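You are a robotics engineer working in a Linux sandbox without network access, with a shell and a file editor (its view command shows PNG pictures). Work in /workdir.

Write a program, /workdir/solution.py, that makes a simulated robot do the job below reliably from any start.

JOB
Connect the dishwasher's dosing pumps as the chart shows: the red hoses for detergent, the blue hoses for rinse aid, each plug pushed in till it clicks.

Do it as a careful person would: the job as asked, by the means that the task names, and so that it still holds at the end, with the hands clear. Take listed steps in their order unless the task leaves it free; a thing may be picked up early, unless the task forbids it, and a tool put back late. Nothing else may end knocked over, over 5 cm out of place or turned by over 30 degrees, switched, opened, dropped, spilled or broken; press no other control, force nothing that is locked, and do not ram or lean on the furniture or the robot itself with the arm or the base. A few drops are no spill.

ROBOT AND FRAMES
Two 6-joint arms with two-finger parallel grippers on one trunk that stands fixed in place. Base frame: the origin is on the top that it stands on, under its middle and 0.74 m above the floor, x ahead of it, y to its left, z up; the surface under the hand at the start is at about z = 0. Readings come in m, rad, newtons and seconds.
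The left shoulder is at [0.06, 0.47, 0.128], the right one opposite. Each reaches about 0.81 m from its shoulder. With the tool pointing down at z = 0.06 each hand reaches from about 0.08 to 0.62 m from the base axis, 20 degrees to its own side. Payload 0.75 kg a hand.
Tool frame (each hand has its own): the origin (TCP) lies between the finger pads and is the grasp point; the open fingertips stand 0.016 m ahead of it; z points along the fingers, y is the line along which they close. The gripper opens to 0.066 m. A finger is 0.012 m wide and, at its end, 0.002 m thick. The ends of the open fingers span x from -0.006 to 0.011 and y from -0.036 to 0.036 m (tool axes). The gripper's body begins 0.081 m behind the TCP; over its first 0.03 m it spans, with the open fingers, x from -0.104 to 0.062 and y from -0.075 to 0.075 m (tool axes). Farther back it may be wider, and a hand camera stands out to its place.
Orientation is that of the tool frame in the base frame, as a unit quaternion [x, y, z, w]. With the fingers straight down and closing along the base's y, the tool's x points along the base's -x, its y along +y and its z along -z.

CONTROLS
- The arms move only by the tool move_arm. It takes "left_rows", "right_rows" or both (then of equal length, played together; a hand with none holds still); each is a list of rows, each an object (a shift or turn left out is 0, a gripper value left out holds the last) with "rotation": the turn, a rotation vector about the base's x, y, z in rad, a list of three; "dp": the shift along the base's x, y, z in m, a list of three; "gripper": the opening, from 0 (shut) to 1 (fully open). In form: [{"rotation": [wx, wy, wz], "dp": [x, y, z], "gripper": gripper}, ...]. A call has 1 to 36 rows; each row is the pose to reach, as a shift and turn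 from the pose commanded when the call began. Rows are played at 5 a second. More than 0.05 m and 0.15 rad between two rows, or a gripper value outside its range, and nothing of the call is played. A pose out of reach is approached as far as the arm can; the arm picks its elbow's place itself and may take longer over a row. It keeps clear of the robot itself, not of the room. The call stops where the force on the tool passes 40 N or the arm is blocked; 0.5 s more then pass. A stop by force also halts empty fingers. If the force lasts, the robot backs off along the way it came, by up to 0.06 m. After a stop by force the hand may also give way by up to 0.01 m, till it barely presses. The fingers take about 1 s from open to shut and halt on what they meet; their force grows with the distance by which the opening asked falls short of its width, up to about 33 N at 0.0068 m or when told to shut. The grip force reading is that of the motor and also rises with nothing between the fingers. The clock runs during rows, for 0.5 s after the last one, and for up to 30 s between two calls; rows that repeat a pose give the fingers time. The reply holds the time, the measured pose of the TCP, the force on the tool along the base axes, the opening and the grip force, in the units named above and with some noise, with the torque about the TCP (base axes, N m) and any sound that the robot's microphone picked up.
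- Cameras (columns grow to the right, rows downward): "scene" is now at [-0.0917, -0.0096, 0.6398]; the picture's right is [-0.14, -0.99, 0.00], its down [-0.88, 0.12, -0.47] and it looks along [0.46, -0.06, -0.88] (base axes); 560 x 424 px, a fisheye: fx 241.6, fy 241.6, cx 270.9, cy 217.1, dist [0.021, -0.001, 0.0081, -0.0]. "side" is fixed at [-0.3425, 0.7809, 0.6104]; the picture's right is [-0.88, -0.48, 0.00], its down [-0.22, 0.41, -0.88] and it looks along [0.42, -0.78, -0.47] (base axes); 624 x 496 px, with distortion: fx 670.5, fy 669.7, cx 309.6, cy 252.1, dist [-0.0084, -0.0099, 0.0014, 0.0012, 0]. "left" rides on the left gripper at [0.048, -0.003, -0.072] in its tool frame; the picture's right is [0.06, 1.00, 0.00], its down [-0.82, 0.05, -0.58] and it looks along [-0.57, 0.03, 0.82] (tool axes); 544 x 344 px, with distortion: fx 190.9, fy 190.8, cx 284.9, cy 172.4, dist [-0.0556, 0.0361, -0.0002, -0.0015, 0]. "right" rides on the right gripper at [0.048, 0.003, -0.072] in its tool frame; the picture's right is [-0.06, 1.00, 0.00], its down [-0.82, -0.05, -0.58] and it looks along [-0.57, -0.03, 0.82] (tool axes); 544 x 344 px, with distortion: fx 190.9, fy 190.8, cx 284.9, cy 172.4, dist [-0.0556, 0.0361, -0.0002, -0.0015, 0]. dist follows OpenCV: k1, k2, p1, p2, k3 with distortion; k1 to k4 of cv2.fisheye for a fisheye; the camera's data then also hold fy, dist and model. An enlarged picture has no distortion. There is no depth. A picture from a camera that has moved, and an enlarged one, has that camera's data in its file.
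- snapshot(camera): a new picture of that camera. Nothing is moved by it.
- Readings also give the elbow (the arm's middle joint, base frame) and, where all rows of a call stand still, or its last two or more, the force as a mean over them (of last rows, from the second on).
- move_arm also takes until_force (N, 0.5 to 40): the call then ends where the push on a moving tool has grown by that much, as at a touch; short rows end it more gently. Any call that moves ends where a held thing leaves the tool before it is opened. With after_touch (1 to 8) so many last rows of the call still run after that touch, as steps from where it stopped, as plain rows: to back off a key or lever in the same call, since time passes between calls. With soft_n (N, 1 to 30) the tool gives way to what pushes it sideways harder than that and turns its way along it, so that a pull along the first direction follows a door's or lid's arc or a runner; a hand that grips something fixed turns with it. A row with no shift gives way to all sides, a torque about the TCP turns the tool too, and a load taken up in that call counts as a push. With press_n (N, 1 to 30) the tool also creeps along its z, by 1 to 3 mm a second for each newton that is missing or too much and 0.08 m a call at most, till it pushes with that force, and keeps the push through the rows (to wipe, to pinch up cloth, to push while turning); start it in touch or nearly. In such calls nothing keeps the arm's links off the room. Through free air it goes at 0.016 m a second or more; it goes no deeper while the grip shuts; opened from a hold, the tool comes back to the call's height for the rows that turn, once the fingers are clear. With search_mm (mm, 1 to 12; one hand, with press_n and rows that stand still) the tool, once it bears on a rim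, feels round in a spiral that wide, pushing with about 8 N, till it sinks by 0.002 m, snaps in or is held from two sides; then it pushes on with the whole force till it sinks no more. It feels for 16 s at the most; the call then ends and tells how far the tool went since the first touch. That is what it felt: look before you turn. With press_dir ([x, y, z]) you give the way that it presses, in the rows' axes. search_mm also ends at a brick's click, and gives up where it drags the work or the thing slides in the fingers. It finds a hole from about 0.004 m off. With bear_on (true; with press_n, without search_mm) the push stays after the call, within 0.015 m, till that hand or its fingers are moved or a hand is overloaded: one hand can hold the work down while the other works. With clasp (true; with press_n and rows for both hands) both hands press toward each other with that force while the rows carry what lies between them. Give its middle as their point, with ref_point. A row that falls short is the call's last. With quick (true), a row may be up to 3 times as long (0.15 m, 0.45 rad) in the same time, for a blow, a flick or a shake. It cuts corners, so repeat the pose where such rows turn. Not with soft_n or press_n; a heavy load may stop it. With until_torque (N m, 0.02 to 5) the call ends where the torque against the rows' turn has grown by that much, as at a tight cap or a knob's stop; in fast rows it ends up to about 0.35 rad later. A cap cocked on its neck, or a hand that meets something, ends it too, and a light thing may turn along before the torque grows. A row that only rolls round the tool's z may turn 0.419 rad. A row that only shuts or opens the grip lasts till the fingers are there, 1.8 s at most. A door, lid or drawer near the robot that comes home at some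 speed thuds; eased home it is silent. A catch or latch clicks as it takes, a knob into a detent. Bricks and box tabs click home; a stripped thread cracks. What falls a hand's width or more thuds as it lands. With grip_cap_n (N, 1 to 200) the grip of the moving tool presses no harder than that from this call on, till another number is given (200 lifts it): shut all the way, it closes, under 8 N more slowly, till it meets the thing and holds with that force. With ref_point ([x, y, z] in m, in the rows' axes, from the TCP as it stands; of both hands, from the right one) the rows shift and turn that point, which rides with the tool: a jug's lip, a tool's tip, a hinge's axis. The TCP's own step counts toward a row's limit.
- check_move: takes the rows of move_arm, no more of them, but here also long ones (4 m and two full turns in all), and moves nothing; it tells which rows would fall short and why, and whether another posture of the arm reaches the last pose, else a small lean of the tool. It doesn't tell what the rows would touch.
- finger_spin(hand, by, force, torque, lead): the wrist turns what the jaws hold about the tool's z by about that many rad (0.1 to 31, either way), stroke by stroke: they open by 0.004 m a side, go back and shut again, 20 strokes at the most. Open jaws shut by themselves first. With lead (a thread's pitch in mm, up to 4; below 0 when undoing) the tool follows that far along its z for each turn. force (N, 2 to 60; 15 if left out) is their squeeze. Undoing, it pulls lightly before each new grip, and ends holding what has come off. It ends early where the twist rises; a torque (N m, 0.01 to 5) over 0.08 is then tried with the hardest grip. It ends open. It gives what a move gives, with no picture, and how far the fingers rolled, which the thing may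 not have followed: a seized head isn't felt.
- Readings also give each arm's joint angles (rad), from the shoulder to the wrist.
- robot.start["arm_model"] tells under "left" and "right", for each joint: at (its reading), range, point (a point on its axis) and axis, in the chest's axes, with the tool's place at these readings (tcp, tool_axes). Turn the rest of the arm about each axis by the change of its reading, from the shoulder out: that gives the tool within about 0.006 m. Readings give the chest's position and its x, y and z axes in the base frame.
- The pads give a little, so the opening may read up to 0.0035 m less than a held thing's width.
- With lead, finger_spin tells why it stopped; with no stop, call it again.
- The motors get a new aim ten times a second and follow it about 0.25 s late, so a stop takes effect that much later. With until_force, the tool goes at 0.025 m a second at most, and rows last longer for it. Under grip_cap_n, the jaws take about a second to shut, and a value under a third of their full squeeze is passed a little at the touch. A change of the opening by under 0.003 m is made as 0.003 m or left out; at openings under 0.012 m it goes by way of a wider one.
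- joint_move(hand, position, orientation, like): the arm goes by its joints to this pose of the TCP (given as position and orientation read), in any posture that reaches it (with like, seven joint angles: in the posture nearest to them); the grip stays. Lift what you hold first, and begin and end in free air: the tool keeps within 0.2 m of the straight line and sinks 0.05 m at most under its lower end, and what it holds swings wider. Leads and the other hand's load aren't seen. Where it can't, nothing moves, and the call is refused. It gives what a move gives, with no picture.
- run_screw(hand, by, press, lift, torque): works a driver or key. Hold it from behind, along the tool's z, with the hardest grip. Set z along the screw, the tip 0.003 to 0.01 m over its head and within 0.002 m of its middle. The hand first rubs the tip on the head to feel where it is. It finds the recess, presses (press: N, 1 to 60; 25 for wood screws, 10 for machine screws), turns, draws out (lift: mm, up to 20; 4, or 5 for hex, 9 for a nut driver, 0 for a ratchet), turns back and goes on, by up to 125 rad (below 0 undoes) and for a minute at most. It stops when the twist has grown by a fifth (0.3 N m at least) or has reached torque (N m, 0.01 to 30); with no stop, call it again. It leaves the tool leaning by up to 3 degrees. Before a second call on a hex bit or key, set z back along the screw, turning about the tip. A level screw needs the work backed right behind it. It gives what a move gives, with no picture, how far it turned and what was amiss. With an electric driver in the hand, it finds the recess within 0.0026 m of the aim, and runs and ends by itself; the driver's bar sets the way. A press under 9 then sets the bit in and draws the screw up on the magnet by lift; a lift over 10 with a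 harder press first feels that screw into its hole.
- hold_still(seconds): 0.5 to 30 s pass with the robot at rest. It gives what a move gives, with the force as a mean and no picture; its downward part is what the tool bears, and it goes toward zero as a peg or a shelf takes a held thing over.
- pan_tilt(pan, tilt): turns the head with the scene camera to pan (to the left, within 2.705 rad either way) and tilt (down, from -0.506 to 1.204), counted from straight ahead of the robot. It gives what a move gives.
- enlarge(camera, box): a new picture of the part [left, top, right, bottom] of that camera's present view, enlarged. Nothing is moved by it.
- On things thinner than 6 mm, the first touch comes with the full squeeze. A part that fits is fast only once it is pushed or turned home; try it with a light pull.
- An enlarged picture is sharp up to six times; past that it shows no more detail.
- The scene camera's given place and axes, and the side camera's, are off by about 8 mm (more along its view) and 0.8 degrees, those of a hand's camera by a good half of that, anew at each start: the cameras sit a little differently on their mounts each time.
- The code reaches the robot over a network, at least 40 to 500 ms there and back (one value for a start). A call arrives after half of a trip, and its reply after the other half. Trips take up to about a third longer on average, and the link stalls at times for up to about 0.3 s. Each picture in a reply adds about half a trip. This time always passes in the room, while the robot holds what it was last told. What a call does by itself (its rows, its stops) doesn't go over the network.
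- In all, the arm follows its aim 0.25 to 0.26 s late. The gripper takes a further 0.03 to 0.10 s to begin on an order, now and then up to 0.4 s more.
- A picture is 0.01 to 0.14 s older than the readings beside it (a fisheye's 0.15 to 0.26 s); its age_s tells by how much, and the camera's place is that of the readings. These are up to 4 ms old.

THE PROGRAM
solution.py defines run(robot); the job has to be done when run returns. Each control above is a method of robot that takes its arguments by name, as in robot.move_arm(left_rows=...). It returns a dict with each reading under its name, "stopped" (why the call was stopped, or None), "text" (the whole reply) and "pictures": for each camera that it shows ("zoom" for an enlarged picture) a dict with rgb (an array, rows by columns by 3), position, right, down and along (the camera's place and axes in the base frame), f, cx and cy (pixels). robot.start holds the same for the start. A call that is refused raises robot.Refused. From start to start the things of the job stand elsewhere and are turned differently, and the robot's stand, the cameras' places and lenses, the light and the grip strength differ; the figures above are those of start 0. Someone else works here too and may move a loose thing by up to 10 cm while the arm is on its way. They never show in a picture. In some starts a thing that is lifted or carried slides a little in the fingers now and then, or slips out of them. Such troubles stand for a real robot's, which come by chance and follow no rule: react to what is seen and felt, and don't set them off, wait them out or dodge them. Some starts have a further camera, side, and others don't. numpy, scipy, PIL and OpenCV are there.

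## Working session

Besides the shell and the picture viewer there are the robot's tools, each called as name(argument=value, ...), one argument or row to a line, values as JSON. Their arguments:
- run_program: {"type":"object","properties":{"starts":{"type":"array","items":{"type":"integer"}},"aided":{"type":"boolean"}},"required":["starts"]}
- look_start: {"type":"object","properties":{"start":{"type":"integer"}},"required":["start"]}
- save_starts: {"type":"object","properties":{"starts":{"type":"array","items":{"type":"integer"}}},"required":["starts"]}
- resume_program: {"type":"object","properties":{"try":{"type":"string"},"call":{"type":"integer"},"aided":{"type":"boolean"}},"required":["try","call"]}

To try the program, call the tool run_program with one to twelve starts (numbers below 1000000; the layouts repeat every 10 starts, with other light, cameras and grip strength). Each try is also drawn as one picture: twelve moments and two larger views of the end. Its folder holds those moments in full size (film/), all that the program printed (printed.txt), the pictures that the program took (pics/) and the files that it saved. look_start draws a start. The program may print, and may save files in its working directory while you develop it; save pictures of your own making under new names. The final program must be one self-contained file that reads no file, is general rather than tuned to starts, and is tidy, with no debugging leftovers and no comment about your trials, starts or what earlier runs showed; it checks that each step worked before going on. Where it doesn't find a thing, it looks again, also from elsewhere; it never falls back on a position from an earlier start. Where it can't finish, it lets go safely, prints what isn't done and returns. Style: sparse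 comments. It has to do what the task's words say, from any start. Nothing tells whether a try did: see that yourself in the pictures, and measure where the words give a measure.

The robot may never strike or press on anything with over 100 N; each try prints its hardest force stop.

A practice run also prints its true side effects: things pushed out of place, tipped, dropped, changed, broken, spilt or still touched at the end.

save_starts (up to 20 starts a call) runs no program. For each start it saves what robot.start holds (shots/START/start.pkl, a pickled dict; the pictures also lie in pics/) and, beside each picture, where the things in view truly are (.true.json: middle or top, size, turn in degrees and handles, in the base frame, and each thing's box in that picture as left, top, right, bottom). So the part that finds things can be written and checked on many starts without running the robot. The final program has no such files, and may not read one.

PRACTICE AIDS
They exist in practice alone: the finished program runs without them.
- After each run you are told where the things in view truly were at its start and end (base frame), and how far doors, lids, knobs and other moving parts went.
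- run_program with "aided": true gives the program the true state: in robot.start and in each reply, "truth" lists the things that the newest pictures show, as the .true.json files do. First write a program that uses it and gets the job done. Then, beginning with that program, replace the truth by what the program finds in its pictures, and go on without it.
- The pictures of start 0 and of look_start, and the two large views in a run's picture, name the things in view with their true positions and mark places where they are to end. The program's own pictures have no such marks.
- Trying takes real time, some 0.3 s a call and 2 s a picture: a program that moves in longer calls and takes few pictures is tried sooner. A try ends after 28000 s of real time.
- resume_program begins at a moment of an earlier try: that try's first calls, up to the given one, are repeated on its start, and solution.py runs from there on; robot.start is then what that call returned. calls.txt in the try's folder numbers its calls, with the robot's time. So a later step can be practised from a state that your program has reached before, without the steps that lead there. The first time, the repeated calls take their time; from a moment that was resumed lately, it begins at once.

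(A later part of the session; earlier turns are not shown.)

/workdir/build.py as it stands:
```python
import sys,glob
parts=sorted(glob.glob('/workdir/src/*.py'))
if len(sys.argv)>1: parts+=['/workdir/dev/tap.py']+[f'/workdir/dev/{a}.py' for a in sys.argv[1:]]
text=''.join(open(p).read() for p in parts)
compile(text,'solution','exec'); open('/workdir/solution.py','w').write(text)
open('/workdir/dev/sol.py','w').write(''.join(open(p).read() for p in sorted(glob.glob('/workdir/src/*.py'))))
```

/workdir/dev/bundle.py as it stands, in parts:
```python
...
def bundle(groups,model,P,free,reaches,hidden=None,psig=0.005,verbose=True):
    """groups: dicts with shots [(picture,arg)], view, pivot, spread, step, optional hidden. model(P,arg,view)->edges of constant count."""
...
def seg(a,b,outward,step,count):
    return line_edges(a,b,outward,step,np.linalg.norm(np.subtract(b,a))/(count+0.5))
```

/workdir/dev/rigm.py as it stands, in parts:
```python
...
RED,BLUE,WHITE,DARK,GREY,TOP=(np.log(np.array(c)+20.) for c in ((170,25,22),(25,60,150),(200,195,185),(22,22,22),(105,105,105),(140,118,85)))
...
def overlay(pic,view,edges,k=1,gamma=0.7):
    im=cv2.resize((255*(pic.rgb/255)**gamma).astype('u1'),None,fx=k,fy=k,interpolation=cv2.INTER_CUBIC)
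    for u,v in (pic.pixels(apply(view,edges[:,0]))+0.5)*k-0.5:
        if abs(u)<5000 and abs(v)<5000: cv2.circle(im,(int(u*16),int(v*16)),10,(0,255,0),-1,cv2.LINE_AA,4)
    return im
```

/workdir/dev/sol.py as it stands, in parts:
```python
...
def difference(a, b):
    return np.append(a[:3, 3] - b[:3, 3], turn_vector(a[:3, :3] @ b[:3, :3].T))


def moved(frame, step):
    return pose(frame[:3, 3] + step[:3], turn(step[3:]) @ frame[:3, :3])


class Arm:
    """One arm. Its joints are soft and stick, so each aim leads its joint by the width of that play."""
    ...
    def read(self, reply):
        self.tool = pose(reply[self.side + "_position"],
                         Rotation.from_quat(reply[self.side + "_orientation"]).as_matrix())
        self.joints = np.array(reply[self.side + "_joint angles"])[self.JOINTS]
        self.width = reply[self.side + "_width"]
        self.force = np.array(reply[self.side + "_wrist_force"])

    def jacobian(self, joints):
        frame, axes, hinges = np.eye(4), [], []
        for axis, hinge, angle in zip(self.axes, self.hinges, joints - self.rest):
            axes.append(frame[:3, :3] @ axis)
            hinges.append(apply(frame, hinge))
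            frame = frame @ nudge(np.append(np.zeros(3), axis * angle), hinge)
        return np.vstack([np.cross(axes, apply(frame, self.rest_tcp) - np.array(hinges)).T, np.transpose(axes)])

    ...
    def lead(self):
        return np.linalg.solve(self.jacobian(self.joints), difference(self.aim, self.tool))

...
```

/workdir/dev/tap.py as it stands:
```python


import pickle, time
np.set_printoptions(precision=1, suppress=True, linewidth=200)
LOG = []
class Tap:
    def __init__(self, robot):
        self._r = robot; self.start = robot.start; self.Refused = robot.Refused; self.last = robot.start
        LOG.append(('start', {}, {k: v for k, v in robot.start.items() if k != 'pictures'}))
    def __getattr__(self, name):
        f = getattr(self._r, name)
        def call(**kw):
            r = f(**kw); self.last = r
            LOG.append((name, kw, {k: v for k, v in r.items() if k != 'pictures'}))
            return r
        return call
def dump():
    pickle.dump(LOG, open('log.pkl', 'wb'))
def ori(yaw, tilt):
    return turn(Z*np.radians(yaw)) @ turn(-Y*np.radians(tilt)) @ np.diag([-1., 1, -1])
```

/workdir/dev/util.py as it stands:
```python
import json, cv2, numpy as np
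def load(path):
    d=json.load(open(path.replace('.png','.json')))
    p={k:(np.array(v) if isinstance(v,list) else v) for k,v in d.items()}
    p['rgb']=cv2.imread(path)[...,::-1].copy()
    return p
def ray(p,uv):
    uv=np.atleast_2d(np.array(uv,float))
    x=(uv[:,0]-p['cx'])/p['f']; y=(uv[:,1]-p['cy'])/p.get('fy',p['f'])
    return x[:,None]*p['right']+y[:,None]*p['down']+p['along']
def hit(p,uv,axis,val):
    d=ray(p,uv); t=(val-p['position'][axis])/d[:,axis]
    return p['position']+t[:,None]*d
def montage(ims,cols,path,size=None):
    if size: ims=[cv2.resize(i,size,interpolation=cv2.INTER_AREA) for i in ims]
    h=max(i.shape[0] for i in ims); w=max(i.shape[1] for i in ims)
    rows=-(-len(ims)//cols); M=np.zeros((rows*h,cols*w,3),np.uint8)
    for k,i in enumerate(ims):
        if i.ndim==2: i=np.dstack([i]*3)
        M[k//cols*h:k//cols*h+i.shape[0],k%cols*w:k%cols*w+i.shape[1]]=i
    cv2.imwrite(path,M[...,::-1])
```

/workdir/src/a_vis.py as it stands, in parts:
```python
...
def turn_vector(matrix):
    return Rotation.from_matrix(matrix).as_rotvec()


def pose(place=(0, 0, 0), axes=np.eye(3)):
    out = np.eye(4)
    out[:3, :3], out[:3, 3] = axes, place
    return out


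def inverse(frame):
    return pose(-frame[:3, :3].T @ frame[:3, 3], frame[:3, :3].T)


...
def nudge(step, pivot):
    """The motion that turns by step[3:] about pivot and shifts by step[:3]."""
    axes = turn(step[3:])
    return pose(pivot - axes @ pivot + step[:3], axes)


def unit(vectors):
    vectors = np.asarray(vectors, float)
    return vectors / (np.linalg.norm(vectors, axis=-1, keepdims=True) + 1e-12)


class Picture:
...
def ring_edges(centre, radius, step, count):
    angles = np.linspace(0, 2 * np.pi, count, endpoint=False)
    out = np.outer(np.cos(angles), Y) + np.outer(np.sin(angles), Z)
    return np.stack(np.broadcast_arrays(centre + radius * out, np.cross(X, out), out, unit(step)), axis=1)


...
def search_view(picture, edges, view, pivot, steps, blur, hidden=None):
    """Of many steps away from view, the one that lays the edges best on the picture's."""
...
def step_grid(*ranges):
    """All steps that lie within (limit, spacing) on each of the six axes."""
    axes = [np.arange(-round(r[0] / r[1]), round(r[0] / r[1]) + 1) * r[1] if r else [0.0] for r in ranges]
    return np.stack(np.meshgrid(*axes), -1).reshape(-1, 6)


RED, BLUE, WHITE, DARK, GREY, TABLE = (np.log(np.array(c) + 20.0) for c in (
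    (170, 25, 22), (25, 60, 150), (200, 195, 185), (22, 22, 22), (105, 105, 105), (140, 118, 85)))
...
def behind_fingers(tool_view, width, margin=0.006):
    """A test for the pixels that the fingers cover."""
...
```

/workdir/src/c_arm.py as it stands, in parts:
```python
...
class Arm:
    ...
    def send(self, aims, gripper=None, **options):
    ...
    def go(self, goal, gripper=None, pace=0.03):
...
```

```bash
cd /workdir; cat > dev/k2.py <<'E'
import sys,pickle; sys.path.insert(0,'dev')
from sol import *
from scipy.optimize import least_squares
np.set_printoptions(precision=1,suppress=True,linewidth=200)
L=pickle.load(open(sys.argv[1]+'/log.pkl','rb'))
class R: pass
r=R(); r.start=L[0][2]
for side in ('left','right'):
    A=Arm(r,side); D=[]
    for n,kw,rep in L[1:]:
        if side+'_rows' not in kw: continue
        rows=kw[side+'_rows']; q0=A.joints; t0=A.tool; l0=A.lead()
        A.aim=moved(A.aim,np.r_[rows[-1]['dp'],rows[-1]['rotation']]); cmd=A.lead(); A.read(rep); Jm=A.jacobian(A.joints)
        D.append(dict(l0=l0,cmd=cmd,l1=A.lead(),dq=np.linalg.solve(Jm,difference(A.tool,t0)),dq2=A.joints-q0,W=np.r_[rep[side+'_wrist_force'],rep[side+'_torque']],J=Jm,p=A.tool[:3,3],n=len(rows),q=A.joints))
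    G=[D[3:19],D[21:37],D[39:55]]
    for name,M in (('full',lambda J:np.linalg.inv(J.T)[:3]),('pinv',lambda J:np.linalg.pinv(J[:3].T))):
        a=[np.array([M(d['J'])*d['l1'] for d in g]) for g in G]; f=[np.array([d['W'][:3] for d in g]) for g in G]
        a=np.concatenate([(x-x.mean(0)).reshape(-1,6) for x in a]); b=np.concatenate([(x-x.mean(0)).ravel() for x in f])
        k=np.linalg.lstsq(a,b,rcond=None)[0]; print(side,name,k,(a@k-b).std().round(2),b.std().round(2))
    for g in G:
        l=np.array([d['l1'] for d in g])*1000; dq=np.array([d['dq'] for d in g])*1000
        print(' half',np.array([(np.median(l[dq[:,j]>2,j])-np.median(l[dq[:,j]<-2,j]))/2 for j in range(6)]),'mid',np.median(l,0),'meanF',np.mean([d['W'] for d in g],0))
    if side=='left':
      for d in G[0]+G[1]:
        print('l0',d['l0']*1000,'cmd',d['cmd']*1000,'dq',d['dq']*1000,'l1',d['l1']*1000)
E
python3 dev/k2.py runs/010_start0 2>&1 | grep -v Warn
```

```text
left full [ -56.4 -124.5 -189.4    2.9   -8.3   19.5] 2.21 6.29
left pinv [  -57.9   -71.9  -516.7   -52.8   -38.7 20523.5] 3.13 6.29
 half [2.3 7.6 7.1 1.1 3.5 4.1] mid [ -6.5  29.   -1.9  -6.7 -17.   13.4] meanF [ 1.7 -2.1 -1.6 -0.1 -0.  -0. ]
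 half [ 3.1 18.5  7.5  2.1  1.6  2.1] mid [ -6.5  10.7 -20.5  11.3   2.5  -7.7] meanF [-0.   0.6 -1.3 -0.1  0.  -0.1]
 half [ 1.  11.   5.7  3.3  3.9 -1.2] mid [-13.1  22.9 -12.1   7.9 -16.5  -6.9] meanF [ 0.4  2.4 -1.7 -0.   0.  -0. ]
l0 [ -5.1  42.9 -17.7  -2.1 -17.8  16. ] cmd [ 4.4 32.2  1.2 -4.  -5.6 28.2] dq [ 3.6  2.3  2.9  2.   3.8 10.7] l1 [ 0.5 30.1 -1.8 -5.7 -9.8 17.2]
l0 [ 0.5 30.1 -1.8 -5.7 -9.8 17.2] cmd [-12.3   8.4   0.7   4.6 -13.1  -5.1] dq [ -4.7 -13.5   1.2   8.6   2.3 -18.5] l1 [ -7.7  21.9  -0.4  -3.8 -15.4  13.2]
l0 [ -7.7  21.9  -0.4  -3.8 -15.4  13.2] cmd [-11.9  32.8   1.  -17.8 -18.9  13.5] dq [-8.1 -0.7  2.9 -7.  -5.  -5.3] l1 [ -3.6  33.6  -2.  -11.3 -13.8  19.5]
l0 [ -3.6  33.6  -2.  -11.3 -13.8  19.5] cmd [  4.6  44.4 -19.6  -6.8  -3.8  24.5] dq [ 5.7  1.7 -1.9  2.7  5.9 -2. ] l1 [ -1.3  42.7 -17.7  -9.3  -9.8  26.3]
l0 [ -1.3  42.7 -17.7  -9.3  -9.8  26.3] cmd [11.6 -3.1  7.3  4.4  6.4 31.8] dq [  7.6 -20.9   5.4  10.   11.2   6.3] l1 [ 4.3 17.6  1.8 -5.6 -4.4 25.8]
l0 [ 4.3 17.6  1.8 -5.6 -4.4 25.8] cmd [ 10.   13.5   5.6 -16.1   0.9  23.9] dq [ 13.1 -11.5   7.3  -9.2   8.1  10.2] l1 [-3.  25.1 -1.7 -6.5 -7.1 13.7]
l0 [-3.  25.1 -1.7 -6.5 -7.1 13.7] cmd [-14.6  53.9 -21.    8.3 -17.2   3.2] dq [-4.2 13.3 -7.3 16.7  1.5 -6.8] l1 [-10.1  40.2 -13.9  -7.9 -18.    9.3]
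l0 [-10.1  40.2 -13.9  -7.9 -18.    9.3] cmd [ -4.7  -1.3   9.7 -19.1  -4.6  -0. ] dq [  9.1 -22.8   9.3 -14.8  13.8  -6.2] l1 [-14.   21.2   0.6  -4.  -18.4   5.8]
l0 [-14.   21.2   0.6  -4.  -18.4   5.8] cmd [-26.1  44.4 -17.   15.6 -32.8   2.3] dq [-18.9   4.   -2.8  23.6 -11.   -7.5] l1 [ -6.4  40.5 -14.1  -6.9 -21.2   9.1]
l0 [ -6.4  40.5 -14.1  -6.9 -21.2   9.1] cmd [  8.9  17.6   3.1 -26.1 -10.3  15.4] dq [ 14.8  -7.3   3.3 -15.4   3.9  -1.3] l1 [ -6.2  24.9  -0.  -10.8 -14.2  16.6]
l0 [ -6.2  24.9  -0.  -10.8 -14.2  16.6] cmd [-20.4  47.6 -22.4   6.8 -10.9   5.2] dq [-6.7  7.6 -8.8  6.5  6.1 -2.8] l1 [-13.6  39.6 -13.7   0.6 -16.5   7.6]
l0 [-13.6  39.6 -13.7   0.6 -16.5   7.6] cmd [-16.5  12.2   4.6   3.6 -25.8   2.2] dq [ -1.6 -12.3   4.2   5.4   0.8  -3.4] l1 [-15.2  24.6   0.6  -1.6 -26.9   5.3]
l0 [-15.2  24.6   0.6  -1.6 -26.9   5.3] cmd [-16.9  51.9 -17.1 -11.8 -30.5   2.9] dq [-8.5 10.3 -3.5 -4.1 -7.3 -8.3] l1 [ -7.7  41.3 -13.9  -7.7 -22.3  11.7]
l0 [ -7.7  41.3 -13.9  -7.7 -22.3  11.7] cmd [ 19.2  17.8   8.6 -10.7  -8.4  40.8] dq [22.6 -9.7  6.8 -1.3  9.2 18.3] l1 [ -3.1  28.    1.7  -9.2 -17.7  22.8]
l0 [ -3.1  28.    1.7  -9.2 -17.7  22.8] cmd [ -4.5  56.9  -6.6 -10.8 -27.2  31.1] dq [ 1.9 18.   0.5 -3.6 -4.1 16.1] l1 [ -6.7  39.1  -7.6  -7.  -23.1  14.5]
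l0 [ -6.7  39.1  -7.6  -7.  -23.1  14.5] cmd [ -8.6   7.7 -15.5   3.3 -14.3   3.1] dq [  2.  -17.4  -3.2   7.7   2.7  -4.8] l1 [-10.7  25.8 -12.2  -4.8 -17.5   8.4]
l0 [ -2.2 -26.  -21.7  10.    9.9  -7.1] cmd [ -4.4 -39.3   3.8  -2.3  -2.5   0.5] dq [  0.1 -13.6  10.   -9.   -0.6   8.2] l1 [ -4.6 -25.5  -7.    6.8  -1.7  -8.1]
l0 [ -4.6 -25.5  -7.    6.8  -1.7  -8.1] cmd [-10.7   9.3 -24.1  18.3 -10.2 -17. ] dq [ -1.2   0.    1.    5.  -13.5  -6.3] l1 [ -9.5   9.4 -25.1  13.7   3.3 -11. ]
l0 [ -9.5   9.4 -25.1  13.7   3.3 -11. ] cmd [-12.9  11.9 -27.2   4.6  15.4  -9.3] dq [-1.5 -1.4  1.3 -6.4  5.9  0.2] l1 [-11.3  13.4 -28.6  10.9   9.4  -9.5]
l0 [-11.3  13.4 -28.6  10.9   9.4  -9.5] cmd [-13.1  17.3 -32.1  24.1   1.4  -9.5] dq [-3.6  1.3 -5.3  7.9 -1.1 -0.2] l1 [ -9.5  16.1 -26.8  16.2   2.6  -9.2]
l0 [ -9.5  16.1 -26.8  16.2   2.6  -9.2] cmd [  2.   19.8 -18.8   6.1  13.3  -3.5] dq [ 3.5  0.6  1.6 -2.4  1.6  2.9] l1 [ -1.5  19.2 -20.4   8.6  11.7  -6.5]
l0 [ -1.5  19.2 -20.4   8.6  11.7  -6.5] cmd [  2.5  22.3 -28.3  13.   13.8  -5. ] dq [ 5.8  8.9 -5.6 -0.9 11.4  2.1] l1 [ -3.4  13.5 -22.9  14.    2.4  -7.2]
l0 [ -3.4  13.5 -22.9  14.    2.4  -7.2] cmd [ -9.3 -24.7  -6.8  17.7 -13.9  -8.5] dq [  0.2  -5.    5.    4.7 -12.2   0.9] l1 [ -9.6 -19.6 -11.8  13.2  -1.7  -9.5]
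l0 [ -9.6 -19.6 -11.8  13.2  -1.7  -9.5] cmd [-11.1 -36.6   4.2   2.    8.7 -10.8] dq [ -0.7 -15.5  12.  -10.2   5.4   0.2] l1 [-10.6 -20.9  -8.7  12.5   3.6 -11.7]
l0 [-10.6 -20.9  -8.7  12.5   3.6 -11.7] cmd [-11.6 -22.2  -6.7  27.7  -5.1 -13.9] dq [-1.1 -2.8  4.9 13.5 -4.9 -2.2] l1 [-10.6 -19.4 -11.3  14.3  -0.1 -11.7]
l0 [-10.6 -19.4 -11.3  14.3  -0.1 -11.7] cmd [ -8.6  14.3 -30.    0.1  10.2 -10.1] dq [-1.2 -1.1 -7.7 -6.8  7.2 -4. ] l1 [ -7.4  15.5 -22.5   6.9   2.9  -6.2]
l0 [ -7.4  15.5 -22.5   6.9   2.9  -6.2] cmd [ 15.5  31.4 -37.3  19.3  14.7  10.6] dq [ 17.6  15.  -12.6   7.7   8.2  14.1] l1 [ -2.6  16.8 -25.6  11.8   6.5  -4.1]
l0 [ -2.6  16.8 -25.6  11.8   6.5  -4.1] cmd [  1.4  18.  -28.8   0.6  10.1  -2. ] dq [ 5.1  2.  -1.7 -8.9  3.4  0.6] l1 [ -3.7  16.  -27.2   9.6   6.7  -2.7]
l0 [ -3.7  16.  -27.2   9.6   6.7  -2.7] cmd [ -8.9  -0.9 -28.7  23.4   3.4  -1.4] dq [-1.3  0.7 -8.1 13.7  1.2  1.8] l1 [ -7.5  -1.4 -20.4   9.6   2.2  -2.8]
l0 [ -7.5  -1.4 -20.4   9.6   2.2  -2.8] cmd [ -0.6 -21.    5.4  -6.1   3.6  -0.8] dq [  2.6   0.9   8.7 -15.6   2.4   2.2] l1 [ -3.2 -22.   -3.1   9.5   1.2  -3.1]
l0 [ -3.2 -22.   -3.1   9.5   1.2  -3.1] cmd [ -4.9 -27.8  -1.8  25.5  -2.3  -5.1] dq [ 0.7 -6.6  3.4 12.4 -2.5  2.4] l1 [ -5.6 -21.1  -5.2  13.1   0.3  -7.3]
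l0 [ -5.6 -21.1  -5.2  13.1   0.3  -7.3] cmd [ -5.6  12.  -21.3   0.7   3.8 -10. ] dq [-0.4  0.  -0.7 -6.8  2.2 -1.9] l1 [ -5.1  11.9 -20.6   7.5   1.5  -8.2]
right full [ -52.2 -114.8 -208.2   47.    16.1   16.5] 2.21 5.83
right pinv [   -66.6    -79.8   -419.     -25.1    -61.  110058.1] 3.34 5.83
 half [ 1.8  9.8  6.5  1.8  2.  -2.2] mid [  0.6  54.   -6.2 -27.8 -24.3  47.6] meanF [ 0.8  1.9 -0.9 -0.1  0.  -0.1]
 half [ 1.9 19.   9.8  0.7  2.6  0.4] mid [ -5.6  27.3 -30.7   9.8   6.8  -6.3] meanF [-0.3 -3.5 -0.6  0.   0.   0. ]
 half [ 2.4 12.2  7.8  1.1  4.7 -0.8] mid [-20.8  32.3  -8.9   1.9 -26.7  -2.1] meanF [-0.4 -0.1 -0.4 -0.1 -0.  -0. ]
```

```bash
cd /workdir; cat > dev/e2.py <<'E'
def run(robot):
    robot=Tap(robot); rng=np.random.default_rng(1)
    try:
        A=Arm(robot,'left')
        A.go(pose([0.2,0.3,0.2],ori(0,30)))
        g=pose([0.23,0.3,0.06],ori(0,30))
        for k in range(2): A.go(g)
        def show(tag): print(tag,difference(A.tool,g)[:3]*1000,A.lead()*1000,np.round(A.joints*1000)%100)
        for k in range(4): A.send([A.aim]); show('0')
        for k in range(12): A.send([moved(A.aim,np.r_[0.0007,0,0,0,0,0])]); show('+x')
        for k in range(6): A.send([moved(A.aim,np.r_[-0.01,0,0,0,0,0]),moved(A.aim,np.r_[-0.01,0,0,0,0,0]),A.aim,A.aim]); show('back')
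        for k in range(4): A.send([moved(A.aim,np.r_[-0.001*i,0,0,0,0,0]) for i in (3,6,9,10,9,7,5,3,2,1,0,0)]); show('slow')
    finally: dump()
E
python3 build.py e2
```

```text
(no output)
```

run_program(
  starts=[0],
)

```text
start 0: the program ran to its end; ended at 38 s after 29 calls; force stops 0; side effects: none; picture: runs/011_start0/film.png
truly, at the start (base frame, m): red hose middle [0.1, 0.283, 0.004]; red hose plug middle [0.201, 0.345, 0.007], turned -76.0 degrees; red hose plug middle [0.219, 0.275, 0.007], turned -76.0 degrees; red hose middle [0.081, 0.16, 0.004]; red hose plug middle [0.199, 0.17, 0.007], turned -103.0 degrees; red hose plug middle [0.183, 0.1, 0.007], turned -103.0 degrees; blue hose middle [0.122, -0.278, 0.004]; blue hose plug middle [0.24, -0.293, 0.007], turned -115.0 degrees; blue hose plug middle [0.209, -0.359, 0.007], turned -115.0 degrees; blue hose middle [0.134, 0.043, 0.004]; blue hose plug middle [0.25, 0.07, 0.007], turned -94.0 degrees; blue hose plug middle [0.244, -0.001, 0.007], turned -94.0 degrees
truly, at the end (base frame, m): red hose middle [0.1, 0.283, 0.004]; red hose plug middle [0.201, 0.345, 0.007], turned -76.0 degrees; red hose plug middle [0.219, 0.275, 0.007], turned -76.0 degrees; red hose middle [0.081, 0.16, 0.004]; red hose plug middle [0.199, 0.17, 0.007], turned -103.0 degrees; red hose plug middle [0.183, 0.1, 0.007], turned -103.0 degrees; blue hose middle [0.122, -0.278, 0.004]; blue hose plug middle [0.24, -0.293, 0.007], turned -115.0 degrees; blue hose plug middle [0.209, -0.359, 0.007], turned -115.0 degrees; blue hose middle [0.134, 0.043, 0.004]; blue hose plug middle [0.25, 0.07, 0.007], turned -94.0 degrees; blue hose plug middle [0.244, -0.001, 0.007], turned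 -94.0 degrees
0 [ 0.8 -1.3  1.4] [ -5.3  33.3 -16.8  -1.5 -16.2   6.5] [75. 68. 18. 84. 71. 74.]
0 [ 1.  -1.8  1.3] [ -4.8  31.9 -16.1  -0.8 -14.    3.7] [75. 68. 18. 84. 71. 74.]
0 [ 1.1 -2.   1.4] [ -4.7  31.4 -15.3  -1.  -14.2   4.1] [75. 68. 16. 84. 71. 74.]
0 [ 1.1 -2.2  1.5] [ -4.   32.7 -15.9  -1.  -12.    6.4] [75. 68. 16. 84. 71. 74.]
+x [ 1.2 -2.5  1.1] [ -6.6  30.4 -15.   -3.2 -13.4   7.5] [75. 72. 16. 84. 70. 70.]
+x [ 2.1 -2.4  1.1] [ -6.   29.1 -14.   -3.3 -14.7   8.5] [69. 74. 15. 84. 68. 67.]
+x [ 2.2 -2.6  1.2] [-11.   29.4 -14.7  -0.6 -17.1   2. ] [69. 74. 13. 84. 68. 67.]
+x [ 2.3 -2.8  1.4] [-14.4  30.2 -14.5  -1.5 -19.6   0.2] [69. 74. 13. 84. 68. 65.]
+x [ 3.9 -1.8  1.5] [ -7.5  32.7 -16.1  -1.6 -16.8   6.6] [61. 74. 11. 84. 66. 58.]
+x [ 4.9 -2.   1.6] [ -6.3  31.9 -15.1  -1.7 -16.4   7.9] [55. 74. 11. 84. 64. 53.]
+x [ 5.1 -2.2  1.7] [ -9.1  32.2 -14.9  -2.2 -18.1   5.9] [55. 74.  9. 86. 63. 53.]
+x [ 5.8 -1.9  1.9] [ -8.3  33.9 -15.5  -2.9 -18.6   7.7] [50. 75.  9. 86. 61. 48.]
+x [ 7.  -1.9  1.7] [ -4.1  32.6 -14.4  -5.4 -16.   13. ] [45. 75.  8. 84. 59. 44.]
+x [ 7.2 -2.2  1.8] [ -7.2  32.7 -14.1  -5.8 -17.9  10.8] [45. 77.  8. 86. 57. 44.]
+x [ 8.  -2.7  1.7] [ -7.6  30.4 -12.8  -5.1 -17.3   9.5] [40. 81.  4. 86. 56. 41.]
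+x [ 9.  -2.9  1.8] [ -6.4  29.5 -11.7  -5.3 -16.9  10.7] [36. 82.  2. 84. 52. 37.]
back [ 8.8 -3.   1.8] [ -7.   30.5 -12.5  -5.2 -15.9   7.8] [36. 82.  2. 86. 54. 39.]
back [ 8.1 -2.2  1.1] [ -8.1  29.9 -14.   -7.7 -18.1  10.6] [38. 82.  4. 88. 56. 37.]
back [ 8.7 -0.6  0.3] [ -1.6  29.3 -16.2  -8.7 -16.5  16.7] [33. 82.  8. 88. 54. 30.]
back [ 7.6 -1.7  1.3] [ -8.   32.8 -14.6 -12.1 -20.2  13. ] [38. 79.  6. 90. 56. 37.]
back [ 7.9 -2.1  1.8] [ -6.8  33.5 -13.  -13.5 -20.   13.6] [38. 79.  4. 91. 56. 35.]
back [ 8.4 -2.4  1.7] [ -4.9  33.9 -14.6  -9.4 -14.3  10.7] [36. 79.  4. 90. 54. 37.]
slow [ 8.1 -2.   1.9] [ -7.9  32.8 -12.8 -10.5 -21.6  12.7] [38. 79.  4. 90. 59. 34.]
slow [ 8.6 -2.7  2.1] [ -7.3  32.8 -13.   -6.4 -17.4   9.1] [36. 79.  2. 90. 56. 35.]
slow [ 8.5 -2.7  2. ] [ -6.   32.4 -12.  -10.3 -17.6  11.4] [36. 79.  2. 90. 56. 35.]
slow [ 8.4 -2.6  1.7] [ -5.4  33.2 -14.1  -9.3 -14.5  10.2] [36. 79.  4. 90. 54. 37.]
```

```bash
cd /workdir; cat > dev/t7.py <<'E'
import sys,pickle,time; sys.path.insert(0,'dev')
from util import montage
from rigm import overlay
from bundle import *
np.set_printoptions(precision=1,suppress=True,linewidth=160)
P0,mounts,groups=pickle.load(open('dev/rigfit.pkl','rb'))
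P={k:v/1000 for k,v in dict(can=330,pump=172,pp=27,bp=30,lz=62,lw=22,lh=6.4,lx=0,wz=112,ww=44,wh=25,ux=12.8,uR=8,hz=101,hx=9,hR=26,tx=35.2,tz=132.3,tw=45,th=15,
   rc=3.5,rp=4,rb=3.5,oc=4.5,ob=4.5,zc=0,zp=0,zb=0,xc=1,xp=1,xb=1,bw=60,sx=3,txh=4.5,txz=62,blz=62,blw=22,blh=6.4,canx=0,blockx=0,bh=72).items()}
def rect(c,u,v,step,nu,nv):
    c=np.array(c,float)
    return np.concatenate([seg(c+a-b,c+a+b,unit(a),step,n) for a,b,n in ((u,v,nv),(-u,v,nv),(v,u,nu),(-v,u,nu))])
def rmodel(P,arg,view=None):
    E=[]
    for s,c in ((1,RED),(-1,BLUE)):
        if arg not in (0,s): continue
        can=s*P['can']; pump=s*P['pump']; b=s*P['bp']
        E.append(rect([P['canx'],can,P['wz']],P['ww']*Y,P['wh']*Z,c-WHITE,24,14))
        for y,f,x,u in ((can,c,P['canx'],'c'),(pump+P['pp'],WHITE,0,'p'),(pump-P['pp'],WHITE,0,'p')):
            E.append(rect([x,y,P['lz']],P['lw']*Y,P['lh']*Z,f-DARK,14,4))
            E.append(ring_edges(np.array([x,y,0.04]),P['r'+u],GREY-DARK,20))
        E.append(ring_edges(np.array([P['canx'],can,0.04]),P['oc'],c-GREY,20))
        x=P['blockx']
        E.append(ring_edges(np.array([x,b,0.04]),P['rb'],GREY-DARK,20))
        E.append(ring_edges(np.array([x,b,0.04]),P['ob'],DARK-GREY,20))
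        E.append(rect([x,b,P['blz']],P['blw']*Y,P['blh']*Z,GREY-DARK,14,4))
        for k in (1,-1): E.append(seg([x,b-0.018,P['txz']+k*P['txh']],[x,b+0.018,P['txz']+k*P['txh']],k*Z,DARK-WHITE,18))
        E.append(ring_edges(np.array([-P['ux'],pump,P['hz']]),P['uR'],c-GREY,16))
        E.append(ring_edges(np.array([-P['hx'],pump,P['hz']]),P['hR'],WHITE-c,32))
        for y,w,f,u in ((can,0.045,c,'c'),(pump,0.05,WHITE,'p'),(s*0.028,0.027,DARK,'b')):
            E.append(seg([0.001,y-w,P['z'+u]],[0.001,y+w,P['z'+u]],-Z,TABLE-f,int(w*600)))
        E.append(seg([0.003,s*P['bw'],0.005],[0.003,s*P['bw'],0.065],s*Y,TABLE-DARK,20))
        if arg==0: E.append(rect([P['tx'],pump,P['tz']],P['tw']*Y,P['th']*X,WHITE-c,24,8))
    return np.concatenate(E)
if __name__=='__main__':
  G2=[]; logs={s:pickle.load(open(f'runs/009_start{s}/log.pkl','rb'))[1] for s in (0,13,17,8,26,35)}
  for G in groups:
    s,t=G['name']; v=G['view']@nudge(G['step'],G['pivot']); v[:3,3]*=0.9885; v=v@pose([0,0,-0.00046])
    if t=='scene':
        G2.append(dict(name=G['name'],shots=[(Picture(p),0) for p in logs[s][0][2][1:4]],view=v,pivot=np.zeros(3),spread=G['spread'],step=np.zeros(6))); continue
    ps=[[Picture(p) for p in l[2]] for l in logs[s] if l[0]==t]; ps=min(ps,key=lambda p:abs(p[0].camera-G['cam']).sum())
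    tv=G['tv']; hand_read=G['cam']@tv; hand=inverse(v)@tv; sg=1 if 'left' in t else -1
    if abs(hand[1,3])<0.08:
        if 'pick' in t: continue
        hand=pose(hand_read[:3,3]+off,E@hand_read[:3,:3]); v=tv@inverse(hand)
    off=hand[:3,3]-hand_read[:3,3]; E=hand[:3,:3]@hand_read[:3,:3].T
    if hand[0,3]>-0.02: continue
    g=dict(name=G['name']+(round(hand[1,3],2),),shots=[(p,sg) for p in ps],view=v,pivot=hand[:3,3],spread=[0.006]*3+[0.015]*3,step=np.zeros(6),hidden=behind_fingers(tv,0.0661),read=hand_read,tv=tv)
    if abs(hand[1,3])<0.08: g['step']=search_view(ps[0],rmodel(P,sg),v,g['pivot'],step_grid((0.006,0.003),(0.008,0.001),(0.008,0.001),0,0,0),1.2,g['hidden'])
    G2.append(g)
  bundle(G2,rmodel,P,[],[0.015,0.01,0.005],verbose=False)
  free=[k for k in P if k not in 'can pump lx xc xp xb sx bh'.split()]
  P=bundle(G2,rmodel,P,free,[0.01]*2+[0.005]*3+[0.003]*2)
  for G in G2:
    if 'tv' in G:
        hand=inverse(G['view']@nudge(G['step'],G['pivot']))@G['tv']
        print(G['name'],(hand[:3,3]-G['read'][:3,3]+[0.3,0.02,0])*1000,np.degrees(turn_vector(hand[:3,:3]@G['read'][:3,:3].T)),'sd',G['sd'][:3]*1000,np.round(G['score']))
  B=[G for G in G2 if 'tv' in G and abs(G['name'][2])<0.08]
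  montage([overlay(G['shots'][1][0],G['view']@nudge(G['step'],G['pivot']),rmodel(P,G['shots'][0][1]))[::-1,::-1] for G in B[:9]],3,'pics/a.png')
E
time python3 dev/t7.py | head -60
```

```text
0.01 23095 0.51
0.01 25614 0.457
0.005 24562 0.513
0.005 25182 0.492
0.005 25488 0.485
0.003 24910 0.51
0.003 25019 0.508
{'pp': (26.98, 0.02), 'bp': (29.97, 0.05), 'lz': (61.99, 0.02), 'lw': (21.85, 0.02), 'lh': (6.38, 0.01), 'wz': (111.85, 0.04), 'ww': (44.08, 0.03), 'wh': (25.07, 0.02), 'ux': (12.64, 0.07), 'uR': (8.07, 0.02), 'hz': (100.84, 0.04), 'hx': (7.61, 0.08), 'hR': (25.92, 0.02), 'tx': (35.42, 0.14), 'tz': (132.12, 0.16), 'tw': (44.93, 0.05), 'th': (14.85, 0.04), 'rc': (3.4, 0.02), 'rp': (3.96, 0.01), 'rb': (3.52, 0.04), 'oc': (5.16, 0.02), 'ob': (5.0, 0.03), 'zc': (1.69, 0.05), 'zp': (2.96, 0.05), 'zb': (2.01, 0.08), 'bw': (61.93, 0.05), 'txh': (4.23, 0.02), 'txz': (62.2, 0.05), 'blz': (62.07, 0.05), 'blw': (21.99, 0.05), 'blh': (6.55, 0.02), 'canx': (0.03, 0.04), 'blockx': (-0.05, 0.05)}
(0, 'leftport', np.float64(0.34)) [5.3 0.6 2.6] [ 0.8 -0.1  0.2] sd [0.1 0.2 0.2] [218. 334.]
(0, 'leftport', np.float64(0.21)) [5.9 0.4 4.1] [ 0.7 -0.4  0.8] sd [0.2 0.1 0.2] [184. 288.]
(0, 'leftport', np.float64(0.15)) [5.8 0.1 4.5] [ 0.9 -0.5  1.1] sd [0.2 0.1 0.2] [274. 386.]
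(0, 'leftport', np.float64(0.03)) [ 5.3 -0.8  5.8] [1.  0.1 1.6] sd [0.4 0.3 0.3] [203. 328.]
(0, 'leftpick', np.float64(0.19)) [6.5 1.1 4.3] [ 0.9 -0.3  0.7] sd [0.4 0.3 0.5] [420. 604.]
(0, 'leftpick', np.float64(0.29)) [6.2 0.9 3.3] [ 0.7 -0.4  0.5] sd [0.3 0.5 0.8] [403. 609.]
(0, 'rightport', np.float64(-0.35)) [-9.2 -4.1 -3.3] [ 1.9  2.1 -1.8] sd [0.3 0.2 0.3] [200. 303.]
(0, 'rightport', np.float64(-0.22)) [-8.3 -5.2 -4.1] [ 1.7  1.9 -2. ] sd [0.2 0.1 0.2] [211. 319.]
(0, 'rightport', np.float64(-0.16)) [-8.  -5.2 -3.9] [ 1.5  2.  -2.1] sd [0.2 0.2 0.2] [291. 404.]
(0, 'rightport', np.float64(-0.05)) [-7.5 -4.1 -4.2] [ 1.5  2.1 -2.1] sd [0.4 0.4 0.4] [219. 333.]
(0, 'rightpick', np.float64(-0.23)) [-10.3  -4.1  -4.5] [ 1.   1.9 -1.7] sd [0.2 0.4 0.7] [313. 412.]
(0, 'rightpick', np.float64(-0.33)) [-9.8 -8.8 -5.4] [ 0.4  2.3 -1.7] sd [0.4 0.5 0.8] [432. 616.]
(13, 'leftport', np.float64(0.34)) [ 9.  -1.6  3.3] [-1.5 -2.4  3.8] sd [0.1 0.2 0.1] [235. 349.]
(13, 'leftport', np.float64(0.2)) [ 7.6 -3.9  3.2] [-2.1 -3.   4.1] sd [0.2 0.1 0.1] [211. 351.]
(13, 'leftport', np.float64(0.15)) [ 7.3 -4.   3.2] [-1.9 -3.   4.6] sd [0.2 0.1 0.2] [267. 379.]
(13, 'leftport', np.float64(0.03)) [ 6.  -3.9  4.4] [-2.  -2.1  4.8] sd [0.4 0.3 0.2] [214. 324.]
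(13, 'leftpick', np.float64(0.18)) [ 8.1 -2.7  2.8] [-2.2 -3.7  4.2] sd [0.2 0.2 0.5] [462. 649.]
(13, 'leftpick', np.float64(0.28)) [ 9.2 -4.3  2.8] [-2.7 -1.6  4. ] sd [0.3 0.5 0.8] [381. 574.]
(13, 'rightport', np.float64(-0.35)) [ 7.3 -7.6  0.9] [ 0.1  0.8 -1.9] sd [0.2 0.2 0.2] [211. 301.]
(13, 'rightport', np.float64(-0.22)) [ 8.5 -7.7  1.1] [-0.   0.1 -2.5] sd [0.1 0.2 0.2] [187. 265.]
(13, 'rightport', np.float64(-0.16)) [ 8.7 -7.6  1.3] [-0.1  0.1 -2.5] sd [0.2 0.1 0.2] [288. 400.]
(13, 'rightport', np.float64(-0.05)) [ 8.4 -7.3  1.9] [-0.1  0.8 -2.4] sd [0.3 0.3 0.2] [218. 318.]
(13, 'rightpick', np.float64(-0.08)) [ 15.8  -9.1 -10.2] [-1.1 -0.5  0.1] sd [1.1 1.  1.4] [ 52. 323.]
(13, 'rightpick', np.float64(-0.23)) [  8.6 -10.2   1.9] [-0.4  0.  -2. ] sd [0.4 0.4 0.6] [323. 422.]
(13, 'rightpick', np.float64(-0.33)) [10.2 -5.8 -0.8] [-0.6 -0.1 -2.8] sd [0.4 0.6 0.8] [314. 636.]
(17, 'leftport', np.float64(0.33)) [-8.  -2.  -2.9] [-0.6 -1.1 -2. ] sd [0.2 0.4 0.2] [205. 320.]
(17, 'leftport', np.float64(0.2)) [-10.   -1.8  -3.8] [-0.7 -0.7 -2.1] sd [0.2 0.2 0.2] [250. 377.]
(17, 'leftport', np.float64(0.15)) [-10.1  -2.5  -3.4] [-0.5 -0.7 -1.6] sd [0.2 0.2 0.3] [243. 328.]
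(17, 'leftport', np.float64(0.02)) [-10.6  -3.1  -2.3] [-0.6 -0.1 -1.2] sd [0.5 0.4 0.4] [216. 332.]
(17, 'leftpick', np.float64(0.18)) [-11.7  -3.4  -5.7] [-0.8 -0.1 -1.8] sd [0.4 0.4 0.8] [444. 620.]
(17, 'leftpick', np.float64(0.28)) [-9.8  0.9 -3.4] [-0.4  0.3 -2.2] sd [0.6 0.6 1. ] [296. 502.]
(17, 'rightport', np.float64(-0.35)) [ 2.8 -2.1  2.4] [-1.  -1.5  2.4] sd [0.2 0.2 0.2] [228. 336.]
(17, 'rightport', np.float64(-0.21)) [ 2.7 -1.   3.4] [-0.7 -1.8  2.1] sd [0.2 0.1 0.2] [219. 317.]
(17, 'rightport', np.float64(-0.16)) [ 2.6 -0.9  4.1] [-0.8 -1.5  1.6] sd [0.2 0.1 0.2] [293. 416.]
(17, 'rightport', np.float64(-0.04)) [ 1.8 -0.9  4.9] [-0.8 -1.5  1.7] sd [0.4 0.2 0.3] [217. 344.]
(17, 'rightpick', np.float64(-0.22)) [5.  0.6 4.7] [-0.7 -1.4  1.7] sd [0.4 0.4 0.5] [375. 487.]
(17, 'rightpick', np.float64(-0.32)) [ 4.2 -2.   3.1] [-0.2 -1.5  1.9] sd [0.4 0.4 0.7] [481. 667.]
(8, 'leftport', np.float64(0.34)) [ 1.2  4.4 -8. ] [-1.7 -0.1  0.5] sd [0.2 0.4 0.2] [182. 308.]
(8, 'leftport', np.float64(0.21)) [ 0.5  6.5 -8.2] [-1.   0.8  0.9] sd [0.2 0.2 0.3] [187. 278.]
(8, 'leftport', np.float64(0.16)) [ 1.   6.8 -8.5] [-1.   0.9  0.8] sd [0.2 0.2 0.3] [269. 376.]
(8, 'leftport', np.float64(0.03)) [ 1.5  5.4 -9.4] [-0.7  1.   1.2] sd [0.4 0.4 0.3] [203. 318.]
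(8, 'leftpick', np.float64(0.19)) [ -0.3   9.1 -11.2] [-0.3  0.3  0.9] sd [0.4 0.4 0.6] [415. 604.]
(8, 'leftpick', np.float64(0.29)) [ 0.5  6.8 -8.8] [-0.   1.1  0.5] sd [0.3 0.6 0.9] [379. 584.]
(8, 'rightport', np.float64(-0.34)) [ 8.3 -0.9  2.2] [-1.2 -2.9  1.1] sd [0.2 0.3 0.2] [218. 342.]
(8, 'rightport', np.float64(-0.21)) [11.5  3.2  5.9] [0.2 1.9 2.6] sd [0.3 0.2 0.2] [166. 378.]
(8, 'rightport', np.float64(-0.16)) [6.1 0.6 3.7] [-0.7 -2.1  1. ] sd [0.2 0.1 0.2] [307. 432.]
(8, 'rightport', np.float64(-0.04)) [ 3.9 -0.2  3.5] [-0.7 -2.7  0.7] sd [0.4 0.2 0.3] [213. 347.]
(8, 'rightpick', np.float64(-0.22)) [6.5 1.6 4.3] [-0.  -2.5  1. ] sd [0.3 0.4 0.5] [404. 543.]
(8, 'rightpick', np.float64(-0.32)) [8.8 2.4 4.4] [ 0.2 -2.1  1.1] sd [0.4 0.4 0.6] [456. 654.]
(26, 'leftpick', np.float64(0.17)) [55.6 11.8 -0.8] [1.1 0.7 1.6] sd [0.2 0.2 0.1] [209. 322.]
(26, 'leftpick', np.float64(0.32)) [49.7 11.9  0.8] [1.7 1.6 0.9] sd [0.2 0.4 0.4] [249. 338.]
(26, 'leftpick', np.float64(0.32)) [49.7 12.2  0.6] [1.7 1.5 0.9] sd [0.2 0.4 0.4] [250. 338.]
real	1m13.590s
user	1m16.135s
sys	0m1.284s
```

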